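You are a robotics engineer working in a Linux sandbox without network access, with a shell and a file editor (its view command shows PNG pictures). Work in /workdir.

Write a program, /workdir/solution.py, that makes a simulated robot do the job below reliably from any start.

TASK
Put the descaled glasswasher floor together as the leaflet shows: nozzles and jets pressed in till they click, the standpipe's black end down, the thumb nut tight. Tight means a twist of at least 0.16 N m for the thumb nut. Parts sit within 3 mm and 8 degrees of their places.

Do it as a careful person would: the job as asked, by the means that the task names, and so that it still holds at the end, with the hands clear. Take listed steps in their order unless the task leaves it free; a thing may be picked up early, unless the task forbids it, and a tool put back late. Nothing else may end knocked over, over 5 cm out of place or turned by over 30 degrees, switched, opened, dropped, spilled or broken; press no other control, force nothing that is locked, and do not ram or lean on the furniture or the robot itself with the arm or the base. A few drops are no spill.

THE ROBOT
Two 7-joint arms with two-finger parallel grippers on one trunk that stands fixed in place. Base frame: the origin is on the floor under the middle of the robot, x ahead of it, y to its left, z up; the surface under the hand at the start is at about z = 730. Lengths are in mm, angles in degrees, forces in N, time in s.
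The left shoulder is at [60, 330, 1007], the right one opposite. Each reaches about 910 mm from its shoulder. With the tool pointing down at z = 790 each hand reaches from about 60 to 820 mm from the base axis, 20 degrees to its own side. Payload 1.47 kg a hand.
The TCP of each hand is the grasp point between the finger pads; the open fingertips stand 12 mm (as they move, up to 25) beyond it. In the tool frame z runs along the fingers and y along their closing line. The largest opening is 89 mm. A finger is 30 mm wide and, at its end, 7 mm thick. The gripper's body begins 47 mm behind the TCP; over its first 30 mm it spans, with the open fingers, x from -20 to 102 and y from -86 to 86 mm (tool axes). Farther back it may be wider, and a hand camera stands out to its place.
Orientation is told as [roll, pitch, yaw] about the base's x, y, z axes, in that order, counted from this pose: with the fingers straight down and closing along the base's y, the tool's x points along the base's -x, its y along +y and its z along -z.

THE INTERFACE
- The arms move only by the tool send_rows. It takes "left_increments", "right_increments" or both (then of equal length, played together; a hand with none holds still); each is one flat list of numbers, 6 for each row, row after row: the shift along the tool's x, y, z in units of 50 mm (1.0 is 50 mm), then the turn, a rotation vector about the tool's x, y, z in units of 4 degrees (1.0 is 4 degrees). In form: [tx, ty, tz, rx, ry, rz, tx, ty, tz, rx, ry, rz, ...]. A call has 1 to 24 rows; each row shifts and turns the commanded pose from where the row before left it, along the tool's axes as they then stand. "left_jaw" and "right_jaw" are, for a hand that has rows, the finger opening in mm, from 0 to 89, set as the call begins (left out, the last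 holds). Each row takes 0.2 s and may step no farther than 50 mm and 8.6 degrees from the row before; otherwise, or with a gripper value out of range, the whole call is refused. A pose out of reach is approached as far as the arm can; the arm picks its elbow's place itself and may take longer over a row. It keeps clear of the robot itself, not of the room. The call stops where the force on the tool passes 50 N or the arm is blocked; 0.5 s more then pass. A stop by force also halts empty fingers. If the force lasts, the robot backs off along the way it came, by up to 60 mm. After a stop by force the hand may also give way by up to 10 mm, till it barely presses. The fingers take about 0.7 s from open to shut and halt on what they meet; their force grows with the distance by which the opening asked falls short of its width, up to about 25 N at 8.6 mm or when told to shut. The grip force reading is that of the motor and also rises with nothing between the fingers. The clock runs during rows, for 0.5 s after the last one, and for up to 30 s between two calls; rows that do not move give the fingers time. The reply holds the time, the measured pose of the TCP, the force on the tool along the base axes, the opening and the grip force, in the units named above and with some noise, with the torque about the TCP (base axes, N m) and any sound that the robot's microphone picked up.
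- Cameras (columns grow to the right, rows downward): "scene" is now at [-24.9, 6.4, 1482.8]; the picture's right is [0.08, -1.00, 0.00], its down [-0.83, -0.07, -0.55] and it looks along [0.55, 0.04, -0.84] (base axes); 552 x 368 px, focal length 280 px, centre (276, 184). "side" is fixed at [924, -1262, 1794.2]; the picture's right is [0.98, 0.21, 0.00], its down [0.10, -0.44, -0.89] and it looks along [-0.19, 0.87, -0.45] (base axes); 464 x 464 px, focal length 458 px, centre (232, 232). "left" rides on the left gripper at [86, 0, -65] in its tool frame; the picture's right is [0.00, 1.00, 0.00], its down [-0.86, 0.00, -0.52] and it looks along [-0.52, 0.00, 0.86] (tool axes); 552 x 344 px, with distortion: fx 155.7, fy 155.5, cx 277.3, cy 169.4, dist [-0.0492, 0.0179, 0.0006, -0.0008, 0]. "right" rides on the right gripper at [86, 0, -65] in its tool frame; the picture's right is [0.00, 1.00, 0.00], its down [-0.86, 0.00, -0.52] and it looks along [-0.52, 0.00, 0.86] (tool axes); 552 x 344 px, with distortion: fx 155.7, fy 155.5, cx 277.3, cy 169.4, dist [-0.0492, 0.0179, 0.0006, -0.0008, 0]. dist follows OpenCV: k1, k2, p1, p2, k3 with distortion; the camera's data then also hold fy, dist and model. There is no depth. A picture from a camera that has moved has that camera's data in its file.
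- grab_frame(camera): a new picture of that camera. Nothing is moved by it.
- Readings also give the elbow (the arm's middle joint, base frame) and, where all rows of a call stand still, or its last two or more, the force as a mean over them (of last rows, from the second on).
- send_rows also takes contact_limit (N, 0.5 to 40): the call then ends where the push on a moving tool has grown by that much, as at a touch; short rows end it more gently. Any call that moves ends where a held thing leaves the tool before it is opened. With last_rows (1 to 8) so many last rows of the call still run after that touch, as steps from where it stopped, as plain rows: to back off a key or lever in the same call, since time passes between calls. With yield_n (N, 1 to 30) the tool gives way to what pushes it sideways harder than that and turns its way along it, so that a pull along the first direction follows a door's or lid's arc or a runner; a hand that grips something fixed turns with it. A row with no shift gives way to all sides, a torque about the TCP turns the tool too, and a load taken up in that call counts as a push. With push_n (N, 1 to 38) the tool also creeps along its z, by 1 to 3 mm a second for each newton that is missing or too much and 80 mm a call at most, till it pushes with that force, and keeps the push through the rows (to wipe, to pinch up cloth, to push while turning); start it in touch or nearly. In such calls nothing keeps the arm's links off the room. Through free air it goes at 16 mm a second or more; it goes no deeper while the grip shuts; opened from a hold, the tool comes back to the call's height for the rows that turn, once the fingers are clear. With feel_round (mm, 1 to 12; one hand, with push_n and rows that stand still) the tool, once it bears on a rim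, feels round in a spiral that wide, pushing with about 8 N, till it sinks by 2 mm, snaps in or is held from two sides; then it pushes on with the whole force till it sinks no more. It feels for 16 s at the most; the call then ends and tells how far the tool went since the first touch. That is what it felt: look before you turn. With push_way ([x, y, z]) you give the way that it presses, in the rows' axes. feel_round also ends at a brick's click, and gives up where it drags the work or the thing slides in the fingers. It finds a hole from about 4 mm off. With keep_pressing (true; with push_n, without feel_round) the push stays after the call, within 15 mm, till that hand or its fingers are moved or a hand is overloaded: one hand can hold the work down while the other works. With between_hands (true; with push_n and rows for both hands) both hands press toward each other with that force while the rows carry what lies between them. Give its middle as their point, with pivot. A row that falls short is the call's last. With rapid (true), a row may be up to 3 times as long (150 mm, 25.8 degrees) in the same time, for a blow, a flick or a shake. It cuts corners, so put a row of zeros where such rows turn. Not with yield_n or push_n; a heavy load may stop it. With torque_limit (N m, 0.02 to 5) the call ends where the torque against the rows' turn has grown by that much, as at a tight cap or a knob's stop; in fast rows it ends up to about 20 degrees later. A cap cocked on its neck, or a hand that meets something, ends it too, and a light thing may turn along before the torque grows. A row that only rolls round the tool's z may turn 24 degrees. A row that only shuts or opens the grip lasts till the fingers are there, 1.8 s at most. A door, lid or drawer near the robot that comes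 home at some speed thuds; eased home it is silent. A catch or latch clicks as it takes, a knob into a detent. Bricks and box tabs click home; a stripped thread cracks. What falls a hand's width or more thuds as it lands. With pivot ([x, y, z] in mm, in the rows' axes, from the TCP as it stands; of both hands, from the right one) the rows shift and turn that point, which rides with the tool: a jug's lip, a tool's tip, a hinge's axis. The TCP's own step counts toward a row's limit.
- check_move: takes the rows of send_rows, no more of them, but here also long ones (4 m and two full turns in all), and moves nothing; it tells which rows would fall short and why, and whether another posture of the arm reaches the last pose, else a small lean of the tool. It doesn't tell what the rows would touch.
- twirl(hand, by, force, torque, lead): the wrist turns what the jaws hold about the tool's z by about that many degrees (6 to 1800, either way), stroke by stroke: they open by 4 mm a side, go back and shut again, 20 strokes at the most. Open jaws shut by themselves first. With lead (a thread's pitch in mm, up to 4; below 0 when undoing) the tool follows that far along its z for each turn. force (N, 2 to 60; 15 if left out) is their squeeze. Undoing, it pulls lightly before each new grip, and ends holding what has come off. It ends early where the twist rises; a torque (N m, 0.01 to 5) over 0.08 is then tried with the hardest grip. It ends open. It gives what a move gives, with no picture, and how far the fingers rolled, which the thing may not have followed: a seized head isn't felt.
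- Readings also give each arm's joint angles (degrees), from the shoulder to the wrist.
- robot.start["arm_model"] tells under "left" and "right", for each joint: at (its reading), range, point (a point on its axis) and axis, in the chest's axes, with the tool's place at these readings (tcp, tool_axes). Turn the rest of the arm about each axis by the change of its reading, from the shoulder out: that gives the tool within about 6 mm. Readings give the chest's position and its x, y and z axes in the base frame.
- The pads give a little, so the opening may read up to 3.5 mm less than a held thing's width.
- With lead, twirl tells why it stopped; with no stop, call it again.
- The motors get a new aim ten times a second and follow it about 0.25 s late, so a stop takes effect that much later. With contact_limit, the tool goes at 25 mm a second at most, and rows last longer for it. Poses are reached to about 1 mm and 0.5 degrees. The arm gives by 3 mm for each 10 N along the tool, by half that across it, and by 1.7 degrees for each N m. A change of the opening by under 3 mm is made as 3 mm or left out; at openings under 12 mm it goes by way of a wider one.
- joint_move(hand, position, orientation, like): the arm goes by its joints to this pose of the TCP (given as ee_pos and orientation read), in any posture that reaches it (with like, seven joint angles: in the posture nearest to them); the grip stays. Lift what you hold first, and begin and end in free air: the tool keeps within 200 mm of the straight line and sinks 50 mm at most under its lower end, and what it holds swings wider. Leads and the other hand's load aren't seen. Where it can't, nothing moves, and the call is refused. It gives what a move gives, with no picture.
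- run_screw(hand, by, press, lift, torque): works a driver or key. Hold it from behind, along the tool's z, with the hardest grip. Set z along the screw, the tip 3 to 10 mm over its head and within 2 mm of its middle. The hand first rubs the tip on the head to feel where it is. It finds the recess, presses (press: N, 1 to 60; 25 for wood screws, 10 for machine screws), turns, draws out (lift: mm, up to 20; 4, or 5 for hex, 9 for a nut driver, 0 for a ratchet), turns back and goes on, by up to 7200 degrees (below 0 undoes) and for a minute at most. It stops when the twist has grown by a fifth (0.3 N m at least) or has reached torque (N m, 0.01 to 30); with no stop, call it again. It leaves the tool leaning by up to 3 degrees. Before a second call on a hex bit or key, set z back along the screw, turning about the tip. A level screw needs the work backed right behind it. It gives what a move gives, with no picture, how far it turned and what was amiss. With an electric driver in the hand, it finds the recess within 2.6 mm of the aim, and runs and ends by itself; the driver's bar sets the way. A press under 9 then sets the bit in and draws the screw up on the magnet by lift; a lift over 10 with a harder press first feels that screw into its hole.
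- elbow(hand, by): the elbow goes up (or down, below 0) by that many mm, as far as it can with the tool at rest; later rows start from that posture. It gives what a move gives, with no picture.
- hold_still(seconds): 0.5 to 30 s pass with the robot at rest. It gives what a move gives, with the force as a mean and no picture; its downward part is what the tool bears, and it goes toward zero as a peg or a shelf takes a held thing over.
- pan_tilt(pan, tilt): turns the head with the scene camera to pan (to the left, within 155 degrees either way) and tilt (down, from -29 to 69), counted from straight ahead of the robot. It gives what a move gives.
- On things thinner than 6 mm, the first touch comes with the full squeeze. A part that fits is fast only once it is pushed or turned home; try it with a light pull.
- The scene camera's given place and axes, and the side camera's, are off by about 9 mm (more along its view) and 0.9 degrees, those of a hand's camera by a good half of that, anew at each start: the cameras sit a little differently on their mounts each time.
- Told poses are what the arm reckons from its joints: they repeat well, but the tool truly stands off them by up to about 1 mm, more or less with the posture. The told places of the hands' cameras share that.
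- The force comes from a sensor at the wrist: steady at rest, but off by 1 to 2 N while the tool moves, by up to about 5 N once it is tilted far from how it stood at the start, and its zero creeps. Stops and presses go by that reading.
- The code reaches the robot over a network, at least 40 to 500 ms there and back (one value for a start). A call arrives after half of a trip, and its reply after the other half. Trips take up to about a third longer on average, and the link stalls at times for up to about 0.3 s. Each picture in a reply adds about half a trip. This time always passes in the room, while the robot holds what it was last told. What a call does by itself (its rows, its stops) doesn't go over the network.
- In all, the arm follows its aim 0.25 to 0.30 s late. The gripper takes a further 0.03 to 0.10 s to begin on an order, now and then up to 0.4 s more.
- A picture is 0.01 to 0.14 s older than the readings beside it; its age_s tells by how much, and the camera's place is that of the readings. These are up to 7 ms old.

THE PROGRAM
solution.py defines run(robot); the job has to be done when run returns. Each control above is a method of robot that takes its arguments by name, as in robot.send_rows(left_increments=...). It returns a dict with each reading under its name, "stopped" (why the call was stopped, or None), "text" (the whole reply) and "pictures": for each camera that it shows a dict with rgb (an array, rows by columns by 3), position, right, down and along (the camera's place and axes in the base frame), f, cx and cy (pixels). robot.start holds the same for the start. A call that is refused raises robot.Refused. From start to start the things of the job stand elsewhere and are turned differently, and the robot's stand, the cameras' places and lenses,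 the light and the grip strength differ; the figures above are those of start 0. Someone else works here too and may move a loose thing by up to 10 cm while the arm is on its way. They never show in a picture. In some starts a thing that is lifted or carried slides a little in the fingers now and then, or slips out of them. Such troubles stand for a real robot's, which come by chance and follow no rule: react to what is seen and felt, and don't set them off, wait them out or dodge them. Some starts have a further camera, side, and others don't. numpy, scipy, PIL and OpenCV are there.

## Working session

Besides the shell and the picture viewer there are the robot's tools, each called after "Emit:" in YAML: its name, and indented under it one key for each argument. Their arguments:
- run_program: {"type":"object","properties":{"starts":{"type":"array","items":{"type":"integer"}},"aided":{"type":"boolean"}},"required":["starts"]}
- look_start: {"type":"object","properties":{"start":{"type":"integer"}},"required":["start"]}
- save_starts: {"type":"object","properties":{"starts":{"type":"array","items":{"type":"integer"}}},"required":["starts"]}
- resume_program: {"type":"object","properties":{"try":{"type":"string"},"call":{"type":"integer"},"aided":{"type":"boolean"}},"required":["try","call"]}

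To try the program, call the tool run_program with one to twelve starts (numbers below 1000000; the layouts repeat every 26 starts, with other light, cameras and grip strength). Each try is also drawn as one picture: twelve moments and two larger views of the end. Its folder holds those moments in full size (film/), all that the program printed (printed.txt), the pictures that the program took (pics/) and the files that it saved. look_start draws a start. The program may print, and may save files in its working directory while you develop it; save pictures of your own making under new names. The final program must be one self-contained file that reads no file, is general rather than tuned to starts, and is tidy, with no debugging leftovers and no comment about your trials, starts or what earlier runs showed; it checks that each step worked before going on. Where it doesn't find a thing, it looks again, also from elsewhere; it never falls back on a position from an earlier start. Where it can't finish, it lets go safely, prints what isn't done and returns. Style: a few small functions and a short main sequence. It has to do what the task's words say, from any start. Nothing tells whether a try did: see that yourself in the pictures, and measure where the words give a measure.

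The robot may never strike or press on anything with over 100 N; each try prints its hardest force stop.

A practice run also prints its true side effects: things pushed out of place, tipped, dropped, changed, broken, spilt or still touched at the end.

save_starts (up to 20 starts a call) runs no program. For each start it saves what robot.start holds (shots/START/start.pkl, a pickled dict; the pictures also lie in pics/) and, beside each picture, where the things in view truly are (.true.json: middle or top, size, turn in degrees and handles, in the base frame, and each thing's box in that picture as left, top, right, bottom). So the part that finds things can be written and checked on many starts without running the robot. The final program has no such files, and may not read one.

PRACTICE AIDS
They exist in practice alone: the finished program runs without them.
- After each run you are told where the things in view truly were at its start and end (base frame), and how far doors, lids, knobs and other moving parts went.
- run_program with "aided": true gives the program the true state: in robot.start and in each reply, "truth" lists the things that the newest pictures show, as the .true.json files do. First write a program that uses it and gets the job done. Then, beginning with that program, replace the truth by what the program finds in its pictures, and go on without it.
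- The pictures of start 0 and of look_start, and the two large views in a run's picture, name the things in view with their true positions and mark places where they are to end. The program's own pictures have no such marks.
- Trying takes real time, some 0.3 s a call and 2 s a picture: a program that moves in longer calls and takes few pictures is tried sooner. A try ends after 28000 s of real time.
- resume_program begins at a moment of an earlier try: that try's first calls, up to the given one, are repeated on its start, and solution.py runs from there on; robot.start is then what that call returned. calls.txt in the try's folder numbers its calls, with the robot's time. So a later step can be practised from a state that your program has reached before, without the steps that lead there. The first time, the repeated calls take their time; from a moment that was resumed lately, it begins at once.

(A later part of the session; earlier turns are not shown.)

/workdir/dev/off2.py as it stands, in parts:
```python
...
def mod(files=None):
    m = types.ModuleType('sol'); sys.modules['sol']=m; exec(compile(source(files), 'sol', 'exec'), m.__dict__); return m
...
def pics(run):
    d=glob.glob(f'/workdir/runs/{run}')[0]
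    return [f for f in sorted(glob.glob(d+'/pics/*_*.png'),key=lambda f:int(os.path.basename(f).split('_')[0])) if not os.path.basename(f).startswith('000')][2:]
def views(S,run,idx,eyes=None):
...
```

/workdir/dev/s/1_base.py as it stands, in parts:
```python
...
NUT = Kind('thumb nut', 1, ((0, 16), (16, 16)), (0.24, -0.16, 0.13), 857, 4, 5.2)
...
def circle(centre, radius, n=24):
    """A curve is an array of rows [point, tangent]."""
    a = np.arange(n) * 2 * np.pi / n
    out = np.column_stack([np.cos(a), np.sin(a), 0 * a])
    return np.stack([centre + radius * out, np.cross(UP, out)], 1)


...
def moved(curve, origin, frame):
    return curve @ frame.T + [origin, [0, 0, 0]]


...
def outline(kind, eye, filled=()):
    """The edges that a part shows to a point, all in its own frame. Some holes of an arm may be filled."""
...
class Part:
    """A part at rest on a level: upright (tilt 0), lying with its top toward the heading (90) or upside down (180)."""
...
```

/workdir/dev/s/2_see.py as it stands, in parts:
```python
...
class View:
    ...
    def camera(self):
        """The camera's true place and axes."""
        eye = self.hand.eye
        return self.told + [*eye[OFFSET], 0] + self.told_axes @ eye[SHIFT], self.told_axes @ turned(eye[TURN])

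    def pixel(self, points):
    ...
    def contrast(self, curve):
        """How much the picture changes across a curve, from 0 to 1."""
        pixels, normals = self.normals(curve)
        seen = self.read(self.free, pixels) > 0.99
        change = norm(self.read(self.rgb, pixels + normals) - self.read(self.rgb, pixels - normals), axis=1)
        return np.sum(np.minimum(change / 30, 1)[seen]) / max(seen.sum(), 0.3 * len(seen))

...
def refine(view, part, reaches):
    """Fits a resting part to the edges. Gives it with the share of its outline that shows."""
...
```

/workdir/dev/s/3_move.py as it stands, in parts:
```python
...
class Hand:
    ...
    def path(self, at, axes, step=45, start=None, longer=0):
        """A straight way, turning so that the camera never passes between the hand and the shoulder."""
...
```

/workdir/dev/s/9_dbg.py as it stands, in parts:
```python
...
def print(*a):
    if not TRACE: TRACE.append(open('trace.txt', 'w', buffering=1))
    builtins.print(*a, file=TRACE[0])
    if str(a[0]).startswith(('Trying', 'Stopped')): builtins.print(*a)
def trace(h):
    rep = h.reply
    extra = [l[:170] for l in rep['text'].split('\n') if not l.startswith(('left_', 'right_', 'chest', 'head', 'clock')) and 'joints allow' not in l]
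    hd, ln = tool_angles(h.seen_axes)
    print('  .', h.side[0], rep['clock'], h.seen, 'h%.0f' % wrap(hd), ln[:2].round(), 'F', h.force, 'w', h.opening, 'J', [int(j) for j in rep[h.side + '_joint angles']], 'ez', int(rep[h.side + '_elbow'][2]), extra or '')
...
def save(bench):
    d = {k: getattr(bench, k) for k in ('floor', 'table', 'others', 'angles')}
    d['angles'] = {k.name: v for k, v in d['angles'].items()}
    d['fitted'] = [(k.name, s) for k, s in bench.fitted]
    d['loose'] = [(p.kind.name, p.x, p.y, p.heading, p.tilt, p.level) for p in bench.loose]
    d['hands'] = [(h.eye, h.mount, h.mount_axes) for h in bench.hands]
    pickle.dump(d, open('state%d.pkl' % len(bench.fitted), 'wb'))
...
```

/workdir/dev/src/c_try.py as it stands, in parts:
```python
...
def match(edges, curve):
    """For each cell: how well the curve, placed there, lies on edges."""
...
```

```bash
cd /workdir/dev; cat s/4_job.py; cat s/9_dbg.py; cat build.sh final.sh res.sh
```

```text
# ---------------------------------------------------------------- planning

HOVER = 55
GOOD = 22


def upright(heading):
    return turned(heading * UP)


def entry_height(kind):
    """The height at which a part's bottom first meets what takes it."""
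    return {PIPE: PLATE, CUP: PLATE, LID: CUP.seat + 40}.get(kind, SPINDLE)


def end_height(kind):
    """How far down the hand brings a part. The bush slides the rest of its way, or the spindle would meet the palm."""
    return {BUSH: 797, NUT: SPINDLE - 3}.get(kind, kind.seat)


def fitting_cost(bench, room, grip, site, heading):
    origin, frame = np.r_[site.x, site.y, end_height(site.kind)], upright(heading)
    cost = grip.cost(room, origin, frame, entry_height(site.kind) + 15) + grip.lean / (1 if site.kind is NUT else 8)
    if site.kind in CARRIER:
        cost += grip.hand.strain(*grip.pose(bench.spindle() + 15 * UP, frame)) / 2
    return cost


def working_cost(bench, room, kind, heading):
    """How hard the holes of an arm are to reach at this heading."""
    small = SMALL[kind]
    cost = 30 * (kind is RINSE and abs(wrap(heading - bench.angles[WASH], 180)) < 22)
    for hand in bench.hands if kind is WASH else [bench.right]:
        grips = [Grip.upright(hand, small, lean) for lean in (0, 15, 30, 40)]
        for along in kind.holes[::3]:
            site = Part(small, *(bench.spindle() + along * way(heading))[:2])
            cost += min(15, *(fitting_cost(bench, room, grip, site, heading + side) for grip in grips for side in (90, -90)))
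    return cost / (2 if kind is WASH else 1)


def ways_to_fit(bench, kind):
    """For each hand and lean of the tool, the best way to fit a part: (cost, grip, spot, heading)."""
    room, goals = Room(bench.blocks()), []
    for spot in bench.open_spots(kind):
        if kind in CARRIER:
            goals += [(abs(off) / 5 - abs(spot[0]) / 50, spot, bench.site(kind).heading + side + off)
                      for side in (90, -90) for off in (-15, 0, 15)]
        elif kind.bar:
            costs = {heading: working_cost(bench, room, kind, heading) for heading in range(0, 180, 10)}
            goals += [(cost - min(costs.values()), spot, heading + side) for heading, cost in costs.items() for side in (0, 180)]
        else:
            goals += [(0, spot, heading) for heading in range(0, 360, 15)]
    leans = (0, 2, 4, 6) if kind is NUT else (0, 10, 20, 30, 40)
    grips = [Grip.upright(hand, kind, lean) for hand in bench.hands for lean in leans]
    return [min(((cost + fitting_cost(bench, room, grip, bench.site(kind, spot), heading), grip, spot, heading)
                 for cost, spot, heading in goals), key=cheapest) for grip in grips]


def headings_to_take(part):
    """The headings at which a part may be thought to rest, as far as a grip is concerned."""
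    if part.kind.bar:
        return part.heading, part.heading + 180
    return [part.heading] if part.tilt == 90 else range(0, 360, 15)


def best_take(room, grips, part):
    """The cheapest of these grips on a part: (cost, grip, part as gripped, gap of the open fingers)."""
    turns = [part.at(part.x, part.y, heading) for heading in headings_to_take(part)]
    takes = []
    for grip, turn, gap in product(grips, turns, (16, 10)):
        cost = grip.cost(room, turn.origin, turn.frame, turn.origin[2] + HOVER, gap) + (gap < 16) + 15 * (grip.lean > 40)
        takes.append((cost, grip, turn, gap))
    return min(takes, key=cheapest)


def passing_grip(hand, part):
    """A grip on the bottom end, which leaves the top to the other hand."""
    part, stub = part.at(0, 0, 0), 0.6 * part.kind.grip
    width = part.kind.width(stub)
    if part.tilt == 180:
        return Grip(hand, part, part.origin - stub * UP, width, 0, 0)
    return Grip(hand, part, np.r_[part.origin[0] + stub - 15, 0, part.level + max(1.5, part.radius - 10)], width, 180, 0)


def shifting_grips(hand, part):
    """Grips that serve to move a part as it rests."""
    part = part.at(0, 0, 0)
    low, width = np.array([0, 0, part.level + 1.5]), 2 * part.radius
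    if part.kind.bar:
        holds = [(low + [38, 0, 2], 2 * part.kind.bar[0], heading) for heading in (0, 180)]
    elif part.tilt == 0:
        holds = [(part.origin + part.kind.grip * UP, part.kind.width(part.kind.grip + 1), 0)]
    elif part.tilt == 180:
        holds = [(low, width, 0)]
    else:
        thickest = low + [np.mean([h for h, r in part.kind.profile if r == part.radius]) - part.length / 2, 0, 0]
        holds = [(thickest, width, 0), (thickest, width, 180), (low, part.length, 90), (low, part.length, -90)]
    stances = [(0, 0, aside) for aside in (0, 9, -9)] + [(0, lean, 0) for lean in (15, 30, 40)]
    stances += [(skew, lean, 0) for skew in ((0, 15, -15) if part.tilt == 90 else [0]) for lean in (45, 55)]
    return [Grip(hand, part, point, width, heading + skew, lean, aside)
            for point, width, heading in holds for skew, lean, aside in stances]


def best_plan(bench, room, part, ways):
    """The cheapest way from where a part rests to its place: (cost, take, way to fit)."""
    if part.tilt:
        take = best_take(room, [passing_grip(bench.left, part)], part)
        pairs = [(take, option) for option in ways if option[1].hand is bench.right]
    else:
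        pairs = [(best_take(room, [option[1]], part), option) for option in ways if np.isfinite(option[0])]
    return min(((take[0] + option[0], take, option) for take, option in pairs), key=cheapest, default=(np.inf, None, None))


def best_spot(bench, blocks, grip, near, ways):
    """Where to put a part down so that it can be fitted from there: (cost, part at rest there)."""
    room, free, options = Room(blocks), cv2.erode(bench.table, disc(40)) * bench.free(blocks, 20), []
    for x, y in GRID[::20, ::20][free[::20, ::20] > 0]:
        parts = [Part(grip.kind, x, y, heading, grip.tilt) for heading in range(0, 360, 30)]
        here = [(grip.cost(room, part.origin, part.frame, part.origin[2] + HOVER) + norm(part.origin - near) / 100, part)
                for part in parts if free[tuple(cells(np.vstack(part.blocks())[:, 0]).T)].all()]
        options += sorted(here, key=cheapest)[:1 if parts[0].round else 12]
    options = sorted(options, key=cheapest)[:150 if grip.kind.bar or grip.tilt == 90 else 30]
    return min(((cost + min(best_plan(bench, room, part, ways)[0], 100), part) for cost, part in options if cost < 100),
               key=cheapest, default=(np.inf, None))


def plan_take(bench, part, ways):
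    """How to take a part and the way to fit it. There is no such way where it is better to move the part first."""
    blocks = bench.blocks(without=[part])
    room = Room(blocks)
    plans = [best_plan(bench, room, part, ways)]
    if plans[0][0] > GOOD + min(ways, key=cheapest)[0]:
        for take in (best_take(room, shifting_grips(hand, part), part) for hand in bench.hands):
            plans.append((GOOD / 2 + take[0] + best_spot(bench, blocks, take[1], part.origin, ways)[0], take, None))
    plan = min(plans, key=cheapest)
    print('PLANS', [round(p[0], 1) for p in plans])  # dbg
    if plan[0] > 250:
        raise Trouble(f'the {part.kind.name} is out of reach')
    return plan[1:]


# ---------------------------------------------------------------- taking and handing on

def pick_up(bench, part, ways):
    """Takes a part. Gives the hand and the way to fit it, which is None if it first has to be put somewhere better."""
    if not part.kind.bar:   # so that a false find gives way to the next best
        bench.trust[norm(GRID - part.middle[:2], axis=2) < 20] *= 0.75
    views = [bench.look_at(part.middle, 170, turn=50 * np.sign(part.y))]
    planned = None
    for _ in range(4):
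        seen = locate(views[:1] + views[1:][-1:], part)
        bench.loose[bench.loose.index(part)] = part = seen
        if planned and planned.tilt == part.tilt and (part.tilt != 90 or abs(wrap(planned.heading - part.heading)) < 15):
            break
        (_, grip, planned, gap), option = plan_take(bench, part, ways)
        print('PLAN', part.kind.name, part.tilt, grip.hand.side, 'lean', grip.lean, 'h', round(planned.heading), 'gap', gap, round(_, 1), option and (round(option[0], 1), option[1].lean, *option[2:]))  # dbg
        at, axes = grip.pose(planned.origin, planned.frame)
        bench.travel(grip.hand, at + HOVER * UP, axes, jaw=grip.width + gap)
        views.append(grip.hand.look())
    else:
        raise Trouble(f'it is not clear how the {part.kind.name} rests')
    planned = part.at(part.x, part.y, planned.heading + (0 if part.round else wrap(part.heading - planned.heading, 180)))
    grip.go(planned.origin + 30 * UP, planned.frame)
    if not grip.go(planned.origin, planned.frame, step=5, contact_limit=5) and grip.where()[2] > planned.origin[2] + 2:
        raise Trouble(f'the fingers met something at the {part.kind.name}')
    close_on(grip, planned.origin, planned.frame)
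    bench.loose.remove(part)
    return grip.hand, option


def close_on(grip, origin, frame):
    hand = grip.hand
    hand.jaw(0)
    if not -4.5 < hand.opening - grip.width < 1.5:
        hand.jaw(max(hand.opening, grip.width) + 10)
        raise Trouble(f'the fingers missed the {grip.kind.name}')
    grip.origin, grip.frame = hand.seen_axes.T @ (origin - hand.seen), hand.seen_axes.T @ frame
    hand.grip = grip


def set_down(bench, grip):
    """Puts the held part on a free spot of the table from which it can be fitted."""
    _, part = best_spot(bench, bench.blocks(), grip, grip.where(), ways_to_fit(bench, grip.kind))
    if part is None:
        raise Trouble(f'there is no room for the {grip.kind.name}')
    print('SET DOWN', part.x, part.y, part.heading)  # dbg
    bench.travel(grip.hand, *grip.pose(part.origin + 15 * UP, part.frame))
    grip.go(part.origin - UP, part.frame, step=3, contact_limit=3)
    grip.hand.release()
    bench.loose.append(part)


def meeting_place(bench, giving, offered, taking, feeling, frame):
    """Where over the table both hands can easily work on the part."""
    room, near = Room(bench.blocks()), giving.where()

    def cost(place):
        holding = giving.cost(room, place - 20 * UP, offered, place[2]) + taking.cost(room, place - 20 * UP, frame, place[2], 30)
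        return 3 * holding + feeling.cost(room, place, frame, place[2] + 80) + place[2] / 30 + norm(place - near) / 150

    inside = GRID[::15, ::15][cv2.erode(bench.table, disc(90))[::15, ::15] > 0]
    return min((np.array([x, y, z]) for x, y in inside if abs(y) < 300 and x < 650 for z in range(830, 1050, 30)), key=cost)


def hand_over(bench, giving, taking):
    """The left hand holds the part out with its top to the right hand, which feels for that top and takes it upright."""
    frame, part = turned([giving.tilt / 2, 0, 0]), Part(giving.kind, 0, 0)
    offered = frame @ (upright(-90) if giving.tilt == 90 else upright(90) @ giving.frame)
    axis, feeling = frame[:, 2], Grip(taking.hand, part, part.origin + (part.length + 1.2) * UP, 0, 0, 0)
    bench.travel(giving.hand, *giving.pose(meeting_place(bench, giving, offered, taking, feeling, frame), offered))
    origin = giving.where()
    print('HAND OVER', origin)  # dbg
    bench.travel(taking.hand, *feeling.pose(origin + 100 * axis, frame), jaw=0, alone=False)
    feeling.go(origin + 12 * axis, frame)
    if feeling.go(origin - 10 * axis, frame, step=1.5, contact_limit=2):
        raise Trouble(f'the {part.kind.name} sits askew in the fingers')
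    giving.hand.read(taking.hand.reply, anew=False)
    print('  FELT', (feeling.where() - giving.where()) @ axis, giving.where() - origin)  # dbg
    origin = origin + (feeling.where() - giving.where()) @ axis * axis
    feeling.go(origin + 20 * axis, frame)
    taking.go(origin + 25 * axis, frame, jaw=taking.width + 24)
    view = taking.hand.look()
    shift, _ = fit_part([view], part.kind, lambda v: (origin + frame[:, :2] @ v, frame), [0, 0], [5, 1.5], (4, 2, 1.5))
    print('  OFFERED', shift, _)  # dbg
    origin = origin + frame[:, :2] @ shift
    taking.go(origin, frame, step=6, contact_limit=5)
    close_on(taking, origin, frame)
    giving.hand.release(24)
    giving.hand.go(giving.hand.at - 60 * giving.hand.axes[:, 2])
    bench.park(giving.hand)


# ---------------------------------------------------------------- fitting

def lower_on(bench, grip, spot, heading):
    """Lowers a part into its hole or over the spindle, feeling round where it bears on a rim."""
    hand, kind, frame = grip.hand, grip.kind, upright(heading)
    entry, end = entry_height(kind), end_height(kind)
    site = bench.site(kind, spot).origin * [1, 1, 0]
    bench.travel(hand, *grip.pose(site + (entry + 15) * UP, frame))
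    floor, found = fit_floor([grip.measure()], bench.floor)
    print('  FLOOR', floor - bench.floor, found)  # dbg
    if found[0] < 0.3 or norm(floor - bench.floor) > 3:
        raise Trouble('the floor plate is not where it was')
    grip.go(site + (entry + 3) * UP, frame, step=8)
    for push in (4, 4, 6, 8):
        grip.go(site + end * UP, frame, step=4, contact_limit=4)
        print('  LOWER', grip.where() - site - end * UP, hand.force)  # dbg
        if grip.where()[2] < end + min(8, 0.6 * (entry - end)):
            return
        felt = not hand.follow([(hand.at, hand.axes)] * 2, push_n=push, feel_round=4, push_way=(hand.axes.T @ -UP).tolist())
        if kind is NUT and felt and grip.where()[2] < end + 3:
            return
        site = grip.where() * [1, 1, 0]
    raise Trouble(f'the {kind.name} does not go down')


def tighten(hand):
    """Runs the nut down its thread."""
    hand.grip, rolled = None, 0
    for _ in range(5):
        hand.read(hand.robot.twirl(hand=hand.side, by=1800, force=15, torque=0.25, lead=1.5))
        rolled += hand.reply['fingers rolled']
        if 'torque asked' in (hand.reply['stopped'] or '') and rolled > 1000:
            return
    raise Trouble('the thumb nut does not come tight')


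def touch_off(bench, grip, frame):
    """Touches the spindle's top with the stem to learn how far it stands out of the fingers."""
    top = bench.spindle()
    bench.travel(grip.hand, *grip.pose(top + 15 * UP, frame))
    grip.measure()
    grip.go(top + 5 * UP, frame, step=5)
    if grip.go(top - 8 * UP, frame, step=1.5, contact_limit=2):
        raise Trouble(f'the {grip.kind.name} sits askew in the fingers')
    print('  TOUCH', grip.where() - top, grip.hand.force)  # dbg
    grip.origin = grip.origin + grip.frame[:, 2] * (top[2] - grip.where()[2])
    grip.go(top + 15 * UP, frame)


def slide_in(grip, hole, outward, frame, depth):
    """Lands the stem short of the hole and slides it outward till it drops in. Gives the aim and the idle force."""
    hand = grip.hand
    grip.go(hole - 3.5 * outward + 2 * UP, frame, step=8)
    idle, aim = hand.force, hole - 3.5 * outward - depth * UP - 0.9 * way(heading_of(hole - hand.shoulder))
    grip.go(aim, frame, step=2.5)
    landed = grip.where()[2]
    for step in [2.0] + 14 * [0.8]:
        aim = aim + step * outward
        grip.go(aim, frame)
        force = hand.force - idle
        print('    slide', np.array([outward, np.cross(UP, outward), UP]) @ (grip.where() - hole), np.array([outward, np.cross(UP, outward), UP]) @ force)  # dbg
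        if -force @ outward > max(force[2], 2):
            return aim if grip.where()[2] < landed - 0.6 else None, idle
        if (grip.where() - hole) @ outward > 3.5:
            break
    return None, idle


def press_home(grip, aim, idle, outward, frame):
    """Presses in small steps, giving way sideways, till the part clicks."""
    hand = grip.hand
    down = 1.2 * UP + 0.4 * way(heading_of(aim - hand.shoulder))
    for step in range(36):
        aim = aim + 0.4 * ((hand.force - idle) @ outward) * outward - (step > 0) * down
        grip.go(aim, frame)
        print('    press', grip.where(), np.array([outward, np.cross(UP, outward), UP]) @ (hand.force - idle))  # dbg
        if 'snap' in hand.reply['text']:
            return
        if hand.force[2] - idle[2] > 22:
            break
    hand.go(hand.at + 20 * UP, step=5)
    raise Trouble(f'the {grip.kind.name} does not click in')


def press_in(bench, grip, spot, heading):
    """Presses a nozzle or jet into its arm. The arm tips under the push, so the part is set to lean outward."""
    hand, kind, along = grip.hand, grip.kind, spot[0]
    carrier = CARRIER[kind]
    turn = heading - bench.angles[carrier]

    def aim_at(arm):
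        outward = np.sign(along) * way(arm.heading)
        hole = arm.origin + along * way(arm.heading) + carrier.bar[1] * UP
        return hole, outward, turned(3 * np.cross(UP, outward)) @ upright(arm.heading + turn)

    for aside in (0, 1.4, -1.4, 2.8, -2.8, 0):
        if not aside:
            touch_off(bench, grip, upright(heading))
        hole, outward, frame = aim_at(bench.site(carrier))
        bench.travel(hand, *grip.pose(hole + 16 * UP - 15 * frame[:, 0], frame))
        hole, outward, frame = aim_at(bench.read_arm(grip.measure(), carrier, along))
        aim, idle = slide_in(grip, hole + aside * np.cross(UP, outward), outward, frame, 2.5 + 0.06 * abs(along))
        if aim is not None:
            press_home(grip, aim, idle, outward, frame)
            grip.go(np.r_[grip.where()[:2], kind.seat], frame, step=3)
            return
        hand.go(hand.at + 20 * UP, step=5)
    raise Trouble(f'the {kind.name} does not find its hole')


def fit_next(bench, kind):
    """Fits one part of a kind."""
    for _ in range(4):
        parts = [part for part in bench.loose if part.kind is kind]
        if not parts:
            raise Trouble(f'no {kind.name} was found')
        ways = ways_to_fit(bench, kind)
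        part = min(parts, key=lambda part: best_plan(bench, Room(bench.blocks(without=[part])), part, ways)[0])
        hand, option = pick_up(bench, part, ways)
        if option:
            break
        set_down(bench, hand.grip)
    else:
        raise Trouble(f'the {kind.name} cannot be brought to its place')
    _, grip, spot, heading = option
    if grip is not hand.grip:
        hand_over(bench, hand.grip, grip)
    (press_in if kind in CARRIER else lower_on)(bench, grip, spot, heading)
    if kind is NUT:
        tighten(grip.hand)
    grip.hand.release()
    bench.fitted.append((kind, spot))
    if kind.bar:
        bench.angles[kind] = heading
    bench.park(grip.hand)
    report(bench, kind)  # dbg


def align(bench, kind):
    """Turns the wash arm along the line of the cups, or the rinse arm across it. Gives whether it had to be turned."""
    for attempt in range(4):
        arm = bench.read_arm(bench.look_at(bench.site(kind).middle, 200), kind)
        turn = wrap(bench.floor[2] + 90 * (kind is RINSE) - arm.heading, 180)
        print('ALIGN', kind.name, round(turn, 1))  # dbg
        if abs(turn) < 2.5:
            return attempt > 0
        width = 2 * kind.bar[0] + 3
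        room, points, options = Room(bench.blocks(without=[kind, SMALL[kind]])), gripper_points(width + 16), []
        for hand, along, facing, lean in product(bench.hands, (86, -86), (0, 180), (0, 15, 30)):
            grip = Grip(hand, arm, arm.origin + along * way(arm.heading) + 5 * UP, width, arm.heading + facing, lean)
            poses = [grip.pose(arm.origin, upright(arm.heading + a)) for a in np.linspace(0, turn, int(abs(turn) / 5) + 2)]
            costs = [room.cost(hand, *pose, points) + hand.strain(pose[0] + 30 * UP, pose[1]) for pose in poses]
            options.append((max(costs) + lean / 10, hand, poses))
        cost, hand, poses = min(options, key=cheapest)
        if cost > 40:
            break
        bench.travel(hand, poses[0][0] + 30 * UP, poses[0][1], jaw=width + 16)
        if not hand.go(*poses[0], step=5, contact_limit=5):
            break
        hand.jaw(width)
        bench.angles[kind] += turn
        hand.follow(poses[1:], contact_limit=8)
        hand.release(16)
    raise Trouble(f'the {kind.name} does not stand as the leaflet shows')


# ---------------------------------------------------------------- the job

def let_go(bench):
    """Puts down what the hands hold and takes them clear."""
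    for hand in sorted(bench.hands, key=lambda hand: hand.grip is not None):
        if hand.grip:
            hand.go(hand.at + max(SPINDLE + 10 - hand.grip.where()[2], 0) * UP, step=10, contact_limit=15)
            set_down(bench, hand.grip)
        elif norm(hand.at - hand.home) > 20:
            hand.go(hand.at - 40 * hand.axes[:, 2], step=10, contact_limit=8)
        bench.park(hand)


def persist(bench, step, kind):
    """Tries a step till it works, looking everything over after each failure."""
    for attempt in range(8):
        try:
            if attempt:
                let_go(bench)
            if not bench.calibrated:
                bench.meet()
            elif attempt:
                bench.survey(extra=min(2 * (attempt - 1), 6))
            return step(bench, kind)
        except (Trouble, bench.left.robot.Refused) as trouble:
            print('Trying again:', trouble)
            for hand in bench.hands:
                hand.shunned.append(hand.aim)
    raise Trouble(f'the {kind.name} gave too much trouble')


def run(robot):
    bench = Bench(robot)
    try:
        for kind in KINDS:
            while bench.open_spots(kind):
                persist(bench, fit_next, kind)
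            if kind in CARRIER:
                persist(bench, align, CARRIER[kind])
        for _ in range(3):
            if not any([persist(bench, align, kind) for kind in (WASH, RINSE)]):
                break
    except Trouble as trouble:
        print(f'Stopped, as {trouble}. Not fitted:', ', '.join(kind.name for kind in bench.missing()) or 'nothing')
    with suppress(Trouble, robot.Refused):
        let_go(bench)


# ---------------------------------------------------------------- debugging
import pickle
np.set_printoptions(precision=2, suppress=True, linewidth=200)
KEPT = []
import builtins
TRACE = []
def print(*a):
    if not TRACE: TRACE.append(open('trace.txt', 'w', buffering=1))
    builtins.print(*a, file=TRACE[0])
    if str(a[0]).startswith(('Trying', 'Stopped')): builtins.print(*a)
def trace(h):
    rep = h.reply
    extra = [l[:170] for l in rep['text'].split('\n') if not l.startswith(('left_', 'right_', 'chest', 'head', 'clock')) and 'joints allow' not in l]
    hd, ln = tool_angles(h.seen_axes)
    print('  .', h.side[0], rep['clock'], h.seen, 'h%.0f' % wrap(hd), ln[:2].round(), 'F', h.force, 'w', h.opening, 'J', [int(j) for j in rep[h.side + '_joint angles']], 'ez', int(rep[h.side + '_elbow'][2]), extra or '')
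def keep(view):
    KEPT.append(view.opening); print('  . picture', len(KEPT) - 1)
def save(bench):
    d = {k: getattr(bench, k) for k in ('floor', 'table', 'others', 'angles')}
    d['angles'] = {k.name: v for k, v in d['angles'].items()}
    d['fitted'] = [(k.name, s) for k, s in bench.fitted]
    d['loose'] = [(p.kind.name, p.x, p.y, p.heading, p.tilt, p.level) for p in bench.loose]
    d['hands'] = [(h.eye, h.mount, h.mount_axes) for h in bench.hands]
    pickle.dump(d, open('state%d.pkl' % len(bench.fitted), 'wb'))
def stock(bench):
    print('STOCK', len(bench.loose), 'of', len(bench.missing()), ' '.join(f'{p.kind.name.split()[-1]}({p.x:.0f},{p.y:.0f}{"" if p.level == TABLE else "@%d" % p.level}) {p.score:.2f}/{p.second:.2f}' for p in bench.loose))
    save(bench)
def report(bench, kind):
    print('DONE', kind.name, len(bench.fitted), 'clock', bench.left.reply['clock'], bench.right.reply['clock']); save(bench)
#!/bin/bash
# build.sh [extra file]: development build
cd /workdir/dev; cat s/[1-9]*.py $1 > ../solution.py
#!/bin/bash
# final build: no debugging lines
cd /workdir/dev; cat s/[1-4]*.py | grep -v '# dbg$' > ${1:-../solution.py}
#!/bin/bash
# res.sh RUNPREFIX N [extra]: build for resuming after N parts; prints the call number
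d=$(ls -d /workdir/runs/$1* | head -1)
cd /workdir/dev; (cat s/[1-9]*.py resume.py; echo "STATE = '$d/state$2.pkl'"; [ -n "$3" ] && cat $3) > ../solution.py
python3 - $d $2 <<'P'
import sys,re
d,n=sys.argv[1],int(sys.argv[2]); clock=0
for l in open(d+'/trace.txt'):
    m=re.match(r'  \. [lr] ([\d.]+) ',l)
    if m: clock=float(m[1])
    if (n==0 and l.startswith('STOCK')) or re.match(r'DONE .* %d clock'%n,l): break
print(d,'clock',clock)
P
```

```bash
cd /workdir/dev; ls /workdir/runs/043_start98/ | head -40; cat resume.py; cat off2.py; grep -n -v '^  \. ' /workdir/runs/043_start98/trace.txt | tail -70 | cut -c1-200
```

```text
calls.txt
film
film.png
pics
printed.txt
solution.py
state0.pkl
state1.pkl
state10.pkl
state11.pkl
state12.pkl
state13.pkl
state14.pkl
state15.pkl
state16.pkl
state17.pkl
state18.pkl
state2.pkl
state3.pkl
state4.pkl
state5.pkl
state6.pkl
state7.pkl
state8.pkl
state9.pkl
trace.txt

def restore(bench, path):
    d = pickle.load(open(path, 'rb')); K = {k.name: k for k in KINDS}
    bench.floor, bench.table, bench.others = d['floor'], d['table'], d['others']
    bench.trust = np.ones(GRID.shape[:2])
    bench.angles = {K[k]: v for k, v in d['angles'].items()}
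    bench.fitted = [(K[k], s) for k, s in d['fitted']]
    bench.loose = [Part(K[p[0]], *p[1:]) for p in d['loose']]
    for p in bench.loose: p.score = p.second = 0
    for h, v in zip(bench.hands, d['hands']): h.eye, h.mount, h.mount_axes = v
_init = Bench.__init__
def _new(self, robot):
    _init(self, robot); restore(self, STATE); self.calibrated = True
Bench.__init__ = _new
from off import *
import os,re
np.set_printoptions(precision=2,suppress=True,linewidth=200)
class Hd:
    def __init__(s,**k): s.__dict__.update(k)
def source(files=None):
    return ''.join(open('/workdir/dev/s/'+f).read() for f in sorted(os.listdir('/workdir/dev/s')) if f.endswith('.py') and (files is None or f[0] in files))
def mod(files=None):
    m = types.ModuleType('sol'); sys.modules['sol']=m; exec(compile(source(files), 'sol', 'exec'), m.__dict__); return m
def load(S,s,run='023'):
    L,T=pickle.load(open(glob.glob(f'/workdir/runs/{run}_start{s}/survey.pkl')[0],'rb'))[:2]
    H={k:Hd(side=k,eye=np.zeros(9)) for k in('left','right')}
    V=[]
    for side,p,op,m,ma in L:
        H[side].mount,H[side].mount_axes=m,ma
        V.append(S.View(p,H[side],op))
    return H,V,T
def pics(run):
    d=glob.glob(f'/workdir/runs/{run}')[0]
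    return [f for f in sorted(glob.glob(d+'/pics/*_*.png'),key=lambda f:int(os.path.basename(f).split('_')[0])) if not os.path.basename(f).startswith('000')][2:]
def views(S,run,idx,eyes=None):
    d=glob.glob(f'/workdir/runs/{run}')[0]; P=pics(run)
    st=sorted(glob.glob(d+'/state*.pkl'),key=os.path.getmtime); st=pickle.load(open(st[-1],'rb')) if st else None
    H={k:Hd(side=k,eye=np.zeros(9),mount=np.array([86.4,0,-64.2]),mount_axes=np.array([[0,-.8564,-.5163],[1,0,0],[0,-.5163,.8564]])) for k in('left','right')}
    if st:
        for h,v in zip(H.values(),st['hands']): h.eye,h.mount,h.mount_axes=v; h.eye=np.r_[h.eye,0,0][:9]
    ops={}; w={}
    for l in open(d+('/trace.txt' if os.path.exists(d+'/trace.txt') else '/printed.txt')):
        m=re.match(r'  \. ([lr]) .* w ([\d.]+) J',l)
        if m: w[m[1]]=float(m[2])
        m=re.match(r'  \. picture (\d+)',l)
        if m: ops[int(m[1])]=dict(w)
    out=[]
    for i in idx:
        side='left' if 'left' in os.path.basename(P[i]) else 'right'
        out.append(S.View(loadpic(P[i]),H[side],ops.get(i,{}).get(side[0],70)))
    return H,out,st
1276:    press [ 664.97 -141.81  836.4 ] [-0.07 -0.07  0.2 ]
1278:    press [ 664.58 -141.12  835.2 ] [0.49 0.09 0.7 ]
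1280:    press [ 664.08 -141.42  835.  ] [1.41 0.2  1.5 ]
1282:    press [ 664.18 -141.42  834.8 ] [ 0.92 -0.04  3.  ]
1284:    press [ 664.43 -141.29  834.49] [0.28 0.01 4.4 ]
1286:    press [ 664.22 -141.49  834.37] [0.76 0.38 5.4 ]
1288:    press [ 664.12 -141.59  834.17] [0.55 0.3  6.6 ]
1290:    press [ 664.27 -141.55  834.06] [0.49 0.09 7.6 ]
1292:    press [ 664.32 -141.6   833.95] [-0.09  0.49  8.9 ]
1294:    press [ 664.52 -141.8   833.94] [0.6  0.94 9.9 ]
1296:    press [ 664.22 -142.1   833.74] [ 0.41  0.44 11.  ]
1298:    press [ 664.22 -142.2   833.24] [ 0.27  0.29 12.3 ]
1300:    press [ 664.57 -142.07  832.92] [ 0.14  0.15 13.3 ]
1302:    press [ 664.22 -142.01  832.31] [ 0.24  1.14 13.7 ]
1305:  WAY 25 0 0
1308:DONE jet 17 clock 1183.4 1224.7
1309:  WAY 0 0 0
1313:  ARM [ 630.2  -100.63  311.17   -0.23] [0.68] [(-0.3, 0.67), (-0.2, 0.68), (-0.3, 0.66)]
1314:ALIGN rinse arm 49.9
1315:  WAY 0 0 0
1317:  WAY 0 0 0
1323:  WAY 50 0 0
1328:  ARM [ 629.7  -100.64  360.38   -0.26] [0.64] [(-0.1, 0.63), (-0.3, 0.63), (-0.3, 0.64)]
1329:ALIGN rinse arm 0.7
1330:  WAY 0 0 0
1332:  WAY 0 0 0
1336:  LOCATE washer 0 [ 642.43 -604.68    0.  ] [0.88] 730.0
1337:PLANS [np.float64(2.4)]
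1338:PLAN washer 0 right lean 0 h 330 gap 16 0.0 (np.float64(2.4), 0, (0, 0), 15)
1339:  WAY 0 0 0
1343:  LOCATE washer 0 [ 642.59 -605.49    0.  ] [0.96] 730.0
1347:  WAY 0 25 0
1352:  HELD washer [-0.95 -1.28] [0.65]
1353:  FLOOR [ 0.07 -0.29 -0.08] [0.72]
1356:  LOWER [ 0.  -0.5  7.6] [0.3 0.1 0.6]
1358:  WAY 25 0 0
1361:DONE washer 18 clock 1254.3 1281.2
1362:  WAY 0 0 0
1366:  LOCATE thumb nut 0 [ 642.32 -339.67    0.  ] [0.86] 730.0
1367:PLANS [np.float64(0.0)]
1368:PLAN thumb nut 0 right lean 0 h 0 gap 16 0.0 (np.float64(0.0), 0, (0, 0), 15)
1369:  WAY 0 0 0
1373:  LOCATE thumb nut 0 [ 642.93 -340.42   -0.  ] [0.66] 730.0
1377:  WAY 50 50 0
1380:Trying again: the thumb nut slipped out of the fingers
1382:  WAY 0 0 0
1404:REFLOOR [-0.42  0.36 -0.09] [0.   0.   0.55 0.   0.69 0.72]
1405:  WAY 0 0 0
1409:  WAY 0 0 0
1413:LEAF [ 796. -190.   -1.] 0.34
1414:RACK [560. 284.   0.] 0.59
1415:STOCK 1 of 1 nut(638,-306) 0.69/0.18
1416:  WAY 0 25 0
1421:  LOCATE thumb nut 0 [ 637.66 -308.01   -0.  ] [0.8] 730.0
1422:PLANS [np.float64(0.2)]
1423:PLAN thumb nut 0 right lean 0 h 330 gap 16 0.2 (np.float64(0.0), 0, (0, 0), 15)
1424:  WAY 0 0 0
1428:  LOCATE thumb nut 0 [ 639.33 -309.08   -0.  ] [0.56] 730.0
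1432:  WAY 75 25 0
1438:  HELD thumb nut [ 0.86 -0.05] [0.35]
1439:  FLOOR [ 0.17 -0.26 -0.08] [0.72]
1442:  LOWER [0.77 0.63 3.  ] [-0.2  0.1  0.6]
1449:Trying again: the thumb nut does not come tight
1451:Trying again: there is no clear way
1453:Trying again: there is no clear way
1455:Trying again: there is no clear way
1457:Trying again: there is no clear way
1459:Trying again: there is no clear way
1461:Trying again: there is no clear way
1462:Stopped, as the thumb nut gave too much trouble. Not fitted: thumb nut
```

```bash
cd /workdir/dev; cat zoom.py; cat ev.sh; cat ed.py; cat /workdir/runs/043_start98/printed.txt | tail -20
```

```text
# zoom.py RUN:idx,idx:x,y,z[:half] ... crop round a 3D point
from off2 import *
from PIL import Image
S=mod(); ims=[]
for a in sys.argv[1:]:
    a=a.split(':'); run=a[0]; idx=list(map(int,a[1].split(','))); p=np.array(a[2].split(','),float); h=int(a[3]) if len(a)>3 else 36
    H,V,st=views(S,run,idx); P=pics(run)
    for i,v in zip(idx,V):
        cx,cy=np.round(v.pixel(p)).astype(int)
        im=np.array(Image.open(P[i]).convert('RGB').crop((cx-h,cy-h,cx+h,cy+h)).resize((260,260),Image.BICUBIC)); cv2.putText(im,run[-8:]+' '+str(i),(4,16),0,0.5,(255,255,0),1); ims.append(im)
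if os.path.exists('/tmp/a.png'): os.remove('/tmp/a.png')
sheet(ims,cols=min(4,len(ims)))
#!/bin/bash
# ev.sh RUN PATTERN BEFORE : key events before each match
f=/workdir/runs/$1/trace.txt
grep -E "picture|REST|BORE|LOCATE|PLAN|Trying|  TOUCH \[|SET|OFFER|HELD|LOWER|FLOOR|stopped|  ARM" $f | awk '/picture/{p=$3;next}{print p, $0}' | sed -E "s/np.float64//g; s/  +/ /g; s/(REST \[\([^)]*\), \([^)]*\), \([^)]*\), \([^)]*\)).*/\1/; s/ J \[[^]]*\] ez [0-9]+//; s/; the commanded pose.*//; s/the force on the tool changed by as much as was asked/TOUCH/; s/\] \[\(.*//" | grep -B${3:-6} -E "$2" | cut -c1-170
import sys
def sub(f, a, b, n=1):
    p='/workdir/dev/s/'+f; s=open(p).read()
    assert s.count(a)>=1, ('missing', f, a[:70])
    assert n is None or s.count(a)==n, ('count', s.count(a), f, a[:70])
    open(p,'w').write(s.replace(a,b))
B,SEE,M,J,D='1_base.py','2_see.py','3_move.py','4_job.py','9_dbg.py'
Trying again: the fingers missed the jet
Trying again: the jet slipped out of the fingers
Trying again: the thumb nut slipped out of the fingers
Trying again: the thumb nut does not come tight
Trying again: there is no clear way
Trying again: there is no clear way
Trying again: there is no clear way
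Trying again: there is no clear way
Trying again: there is no clear way
Trying again: there is no clear way
Stopped, as the thumb nut gave too much trouble. Not fitted: thumb nut
```

```bash
cd /workdir/dev; sed -n '1362,1462p' /workdir/runs/043_start98/trace.txt | cut -c1-330 | grep -v WAY | sed -n '1,22p;52,100p'; python3 zoom.py 043_start98:106,107:642.5,-340,738:30 043_start98:116,117:638.5,-308.5,738:30
```

```text
  . r 1284.7 [ 630.46 -326.52  817.2 ] h-51 [-12.  -9.] F [0.  0.1 0. ] w 69.8 J [-4, 25, 8, 112, -26, 36, 74] ez 1248 
  . r 1286.5 [ 630.46 -326.52  817.3 ] h-51 [-12.  -9.] F [0.  0.  0.1] w 69.8 J [-4, 25, 8, 112, -26, 36, 74] ez 1248 
  . picture 106
  LOCATE thumb nut 0 [ 642.32 -339.67    0.  ] [0.86] 730.0
PLANS [np.float64(0.0)]
PLAN thumb nut 0 right lean 0 h 0 gap 16 0.0 (np.float64(0.0), 0, (0, 0), 15)
  . r 1289.4 [ 641.86 -339.52  813.2 ] h0 [0. 0.] F [0.5 0.4 0.2] w 47.7 J [-22, 34, 25, 99, -18, 50, 10] ez 1222 
  . r 1290.5 [ 642.16 -339.22  813.5 ] h-0 [ 0. -0.] F [-0.1  0.1 -0.1] w 47.7 J [-22, 34, 25, 99, -18, 50, 10] ez 1221 
  . picture 107
  LOCATE thumb nut 0 [ 642.93 -340.42   -0.  ] [0.66] 730.0
  . r 1291.7 [ 642.86 -340.22  789.3 ] h0 [ 0. -0.] F [0.2 0.2 0.4] w 47.7 J [-22, 36, 24, 99, -19, 47, 11] ez 1213 
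  . r 1293.9 [ 642.56 -340.32  758.4 ] h-0 [ 0. -0.] F [ 0.2 -0.2  0.3] w 47.7 J [-21, 40, 22, 100, -20, 44, 12] ez 1200 
  . r 1295.4 [ 642.36 -340.32  758.4 ] h0 [ 0. -0.] F [-0.1  0.3  0.1] w 31.9 J [-21, 40, 22, 100, -20, 44, 12] ez 1200 
  . r 1296.6 [ 642.66 -339.92  808.8 ] h-0 [ 0. -0.] F [ 0.   0.1 -0.5] w 31.9 J [-22, 34, 24, 99, -18, 49, 10] ez 1221 
  . r 1298.2 [ 634.56 -194.02  901.4 ] h9 [-0.  0.] F [ 0.3 -0.3 -0.2] w 0.0 J [-10, 29, 29, 91, -16, 63, 14] ez 1239 ['stopped in row 5 (right hand): the held thing left the tool; the commanded pose is now the measured one']
Trying again: the thumb nut slipped out of the fingers
  . r 1300.5 [ 634.76 -193.32  941.2 ] h9 [-0.  0.] F [0.2 0.2 0. ] w 0.0 J [-10, 27, 30, 88, -14, 68, 13] ez 1244 
  . r 1303.6 [ 400.46 -449.82 1000.3 ] h0 [0. 0.] F [0.  0.1 0.1] w 0.0 J [-32, -22, 11, 133, 4, 69, -23] ez 1297 
  . l 1306.9 [530.05 499.96 954.3 ] h-90 [-0. -0.] F [ 0.9 -0.7 -0.3] w 88.7 J [-11, 6, -9, 111, 1, 62, -110] ez 1291 
  . l 1308.0 [529.55 499.96 954.  ] h-90 [-0. -0.] F [ 1.1 -0.7 -0.6] w 88.7 J [-11, 6, -9, 111, 1, 62, -110] ez 1292 
  . picture 108
  . l 1309.9 [529.15 409.26 954.6 ] h-90 [-30.  -0.] F [ 1.3 -1.1 -0.3] w 88.7 J [-15, 9, -7, 109, 29, 75, -124] ez 1287 
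  . picture 116
  LOCATE thumb nut 0 [ 637.66 -308.01   -0.  ] [0.8] 730.0
PLANS [np.float64(0.2)]
PLAN thumb nut 0 right lean 0 h 330 gap 16 0.2 (np.float64(0.0), 0, (0, 0), 15)
  . r 1357.6 [ 638.46 -306.22  813.8 ] h-30 [ 0. -0.] F [0.1 0.3 0.7] w 48.0 J [-3, 31, 7, 101, -4, 47, 35] ez 1230 
  . r 1358.6 [ 637.16 -307.72  813.4 ] h-30 [-0. -0.] F [0.2 0.  0.2] w 48.0 J [-3, 30, 6, 101, -4, 47, 35] ez 1232 
  . picture 117
  LOCATE thumb nut 0 [ 639.33 -309.08   -0.  ] [0.56] 730.0
  . r 1359.8 [ 639.46 -309.22  788.8 ] h-30 [ 0. -0.] F [0.  0.2 0.2] w 48.0 J [-3, 33, 6, 101, -5, 45, 35] ez 1220 
  . r 1361.9 [ 639.06 -309.42  757.3 ] h-30 [ 0. -0.] F [ 0.  -0.2  0.3] w 48.0 J [-3, 37, 6, 101, -5, 41, 35] ez 1209 
  . r 1363.3 [ 639.26 -309.32  757.7 ] h-30 [ 0. -0.] F [0.1 0.2 0.6] w 31.9 J [-3, 37, 6, 101, -5, 41, 35] ez 1209 
  . r 1364.8 [ 639.26 -308.42  832.9 ] h-30 [ 0. -0.] F [ 0.1  0.2 -0.4] w 31.9 J [-3, 29, 6, 99, -4, 50, 34] ez 1236 
  . r 1367.0 [ 630.96 -101.22  935.2 ] h15 [0. 0.] F [ 0.2 -0.1 -0.4] w 31.9 J [8, 31, 18, 81, -9, 69, 12] ez 1233 
  . r 1368.7 [ 630.96 -100.52  910.2 ] h15 [0. 0.] F [-0.1  0.1 -0.6] w 31.9 J [8, 32, 17, 83, -10, 65, 12] ez 1229 
  . r 1369.8 [631.16 -99.72 910.7 ] h15 [0. 0.] F [-0.1  0.1 -0.5] w 31.9 J [8, 32, 17, 83, -10, 65, 12] ez 1229 
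  . picture 118
  HELD thumb nut [ 0.86 -0.05] [0.35]
  FLOOR [ 0.17 -0.26 -0.08] [0.72]
  . r 1371.1 [ 630.36 -100.62  898.5 ] h15 [0. 0.] F [ 0.   0.1 -0.5] w 31.9 J [8, 32, 17, 85, -10, 64, 13] ez 1227 
  . r 1372.5 [ 630.06 -100.32  895.7 ] h15 [0. 0.] F [-0.2  0.1  0.6] w 31.9 J [8, 32, 17, 85, -10, 63, 13] ez 1227 ["stopped in row 2 (right hand): the force on the tool changed by as much as was asked; the commanded pose now lies on the row's line, as far along as the tool got"]
  LOWER [0.77 0.63 3.  ] [-0.2  0.1  0.6]
  . r 1377.1 [ 631.86 -100.02  884.8 ] h15 [0. 0.] F [0.1 0.2 1.3] w 31.9 J [8, 33, 17, 85, -10, 62, 13] ez 1223 ['the right tool went since the first touch: [1.7, 0.1, -11.0]', 'stopped in row 2 (right hand): it sank and bears again, or is held from two sides; the commanded pose is now the measured one']
  . r 1440.7 [ 630.36 -100.32  886.6 ] h-145 [-0. -0.] F [-0.3  0.2  0. ] w 48.0 J [36, 33, -18, 85, 11, 62, 160] ez 1223 ['fingers rolled: 1060.0', 'strokes: 7']
  . r 1502.2 [ 630.56 -100.92  887.2 ] h-146 [1. 0.] F [-0.3  0.1 -0.2] w 48.0 J [37, 33, -20, 85, 13, 63, 160] ez 1223 ['fingers rolled: 900.0', 'strokes: 6']
  . r 1564.3 [ 629.76 -100.12  886.9 ] h-147 [ 0. -0.] F [-0.2  0.1  0. ] w 48.0 J [37, 33, -20, 86, 12, 62, 160] ez 1225 ['fingers rolled: 900.0', 'strokes: 6']
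  . r 1625.8 [629.76 -99.82 886.6 ] h-147 [ 0. -1.] F [-0.4  0.1 -0.1] w 47.7 J [38, 32, -20, 87, 12, 61, 161] ez 1227 ['fingers rolled: 900.0', 'strokes: 6']
  . r 1687.7 [ 629.56 -100.52  887.6 ] h-147 [ 0. -1.] F [-0.3  0.2 -0.2] w 47.1 J [38, 32, -20, 88, 12, 60, 161] ez 1227 ['fingers rolled: 900.0', 'strokes: 6']
Trying again: the thumb nut does not come tight
  . r 1690.0 [ 629.16 -100.42  927.5 ] h-147 [ 0. -1.] F [-0.2  0.1 -0.3] w 47.1 J [38, 30, -21, 84, 11, 65, 162] ez 1234 
Trying again: there is no clear way
  . r 1692.4 [ 628.46 -100.72  967.4 ] h-147 [ 0. -1.] F [-0.2  0.  -0.3] w 47.1 J [38, 28, -21, 80, 10, 71, 162] ez 1239 
Trying again: there is no clear way
  . r 1694.8 [ 627.46 -100.82 1007.5 ] h-147 [ 0. -1.] F [-0.4 -0.1 -0.4] w 47.1 J [37, 28, -21, 74, 10, 77, 163] ez 1242 
Trying again: there is no clear way
  . r 1697.2 [ 626.26 -100.32 1047.2 ] h-147 [ 0. -1.] F [-0.7  0.1  0. ] w 47.1 J [36, 28, -21, 67, 10, 84, 163] ez 1240 
Trying again: there is no clear way
  . r 1699.7 [ 625.56 -101.02 1086.6 ] h-147 [ 0. -1.] F [-0.2  0.1 -0.3] w 47.1 J [34, 31, -21, 56, 10, 92, 163] ez 1233 
Trying again: there is no clear way
  . r 1702.1 [ 624.96 -100.92 1127.2 ] h-147 [ 0. -1.] F [-0.2  0.  -0.3] w 47.1 J [31, 37, -20, 39, 12, 103, 164] ez 1211 
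Trying again: there is no clear way
Stopped, as the thumb nut gave too much trouble. Not fitted: thumb nut
```

View /tmp/a.png

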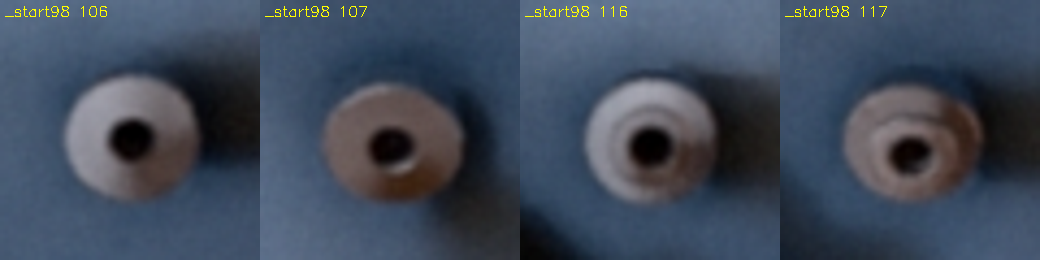

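```bash
cd /workdir/dev; cp -r s s_043; cat > t44.py <<'E'
from off2 import *
from multiprocessing import Pool
S=mod()
def job(a):
    run,idx,x,y,r,h=a
    K=S.NUT._replace(profile=((0,r),(h,r),(h,16),(16,16)),grip=5)
    H,V,st=views(S,run,idx); out=[]
    for v in V:
        res=[S.refine(v,S.Part(K,x,y,0,t),(5,3,1.5)) for t in (0,180)]
        p=res[1][0]
        out+= [res[0][1],res[1][1], v.contrast(S.circle(p.origin,r,24))]
    return run,out
jobs=[]
for d in sorted(glob.glob('/workdir/runs/0[34]*_start*')):
    run=os.path.basename(d)
    if not os.path.exists(d+'/trace.txt') or int(run[:3])<31: continue
    pic=None; L=[]
    for l in open(d+'/trace.txt'):
        m=re.match(r'  \. picture (\d+)',l)
        if m: pic=int(m[1])
        m=re.match(r'  LOCATE thumb nut 0 \[\s*([-\d.]+)\s+([-\d.]+)',l)
        if m: L.append((pic,float(m[1]),float(m[2])))
    for k in range(0,len(L)-1,2): jobs.append((run,[L[k][0],L[k+1][0]],L[k+1][1],L[k+1][2],9.5,5))
if __name__=='__main__':
    with Pool(4) as P: R=P.map(job,jobs)
    A=np.array([o for _,o in R])
    d=np.column_stack([A[:,1]-A[:,0],A[:,4]-A[:,3],A[:,2],A[:,5],A[:,0],A[:,3]])
    print(len(R)); 
    for i in np.argsort(-(d[:,0]+d[:,1]))[:8]: print(R[i][0],d[i])
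    print(np.percentile(d,[0,5,50,95,100],axis=0))
E
nproc; time python3 t44.py
```

```text
2
71
037_start67 [ 0.02 -0.01  0.05  0.04  0.05  0.04]
037_start67 [ 0.   -0.    0.    0.1   0.    0.02]
037_start67 [-0.03 -0.    0.07  0.06  0.07  0.  ]
043_start98 [-0.22  0.01  0.64  0.7   0.79  0.68]
043_start93 [-0.14 -0.29  0.15  0.38  0.75  0.7 ]
043_start91 [-0.3  -0.2   0.09  0.12  0.99  0.74]
039_start84 [-0.24 -0.29  0.1   0.37  0.69  0.73]
031_start39 [-0.29 -0.25  0.13  0.17  1.    0.8 ]
[[-0.45 -0.49  0.    0.04  0.    0.  ]
 [-0.4  -0.47  0.08  0.1   0.69  0.66]
 [-0.32 -0.38  0.19  0.31  0.83  0.78]
 [-0.17 -0.1   0.35  0.55  0.99  0.83]
 [ 0.02  0.01  0.64  0.7   1.    1.  ]]
real	0m4.170s
user	0m7.550s
sys	0m0.386s
```

```bash
cd /workdir/dev; cat > t45.py <<'E'
from off2 import *
from PIL import Image
S=mod()
H,V,st=views(S,'043_start98',[116,117]); P=pics('043_start98')
for h in (2,3,4,5,6,7):
    row=[]
    for r in (8,8.5,9,9.5,10,10.5,11):
        K=S.NUT._replace(profile=((0,r),(h,r),(h,16),(16,16)),grip=5)
        row.append('/'.join('%.2f'%S.refine(v,S.Part(K,638.5,-308.5,0,180),(5,3,1.5))[1] for v in V))
    print(h,*row)
ims=[]
for v,i in zip(V,(116,117)):
  for draw in (0,1):
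    K=S.NUT._replace(profile=((0,9.5),(5,9.5),(5,16),(16,16)),grip=5)
    p,_=S.refine(v,S.Part(K,638.5,-308.5,0,180),(5,3,1.5))
    c=S.moved(S.outline(K,p.frame.T@(v.camera()[0]-p.origin)),p.origin,p.frame)
    cx,cy=np.round(v.pixel(p.middle)).astype(int); hh=22; z=11
    im=np.array(Image.open(P[i]).convert('RGB').crop((cx-hh,cy-hh,cx+hh,cy+hh)).resize((2*hh*z,)*2,Image.BICUBIC))
    if draw:
        for q in v.pixel(c[:,0]): cv2.circle(im,tuple(np.int32((q-[cx-hh,cy-hh]+.5)*z)),2,(255,255,0),-1)
    ims.append(im)
Image.fromarray(np.vstack([np.hstack(ims[:2]),np.hstack(ims[2:])])).save('/tmp/a.png')
E
python3 t45.py
```

```text
2 0.63/0.57 0.60/0.62 0.61/0.62 0.58/0.62 0.64/0.61 0.76/0.58 0.78/0.53
3 0.63/0.63 0.62/0.65 0.59/0.65 0.57/0.69 0.62/0.69 0.79/0.65 0.78/0.62
4 0.64/0.64 0.62/0.67 0.59/0.67 0.58/0.70 0.67/0.69 0.78/0.66 0.77/0.63
5 0.60/0.62 0.57/0.65 0.58/0.66 0.58/0.69 0.69/0.69 0.74/0.69 0.74/0.64
6 0.57/0.62 0.53/0.65 0.54/0.65 0.59/0.64 0.66/0.68 0.72/0.68 0.75/0.65
7 0.50/0.59 0.49/0.63 0.53/0.57 0.58/0.63 0.66/0.62 0.70/0.64 0.68/0.63
```

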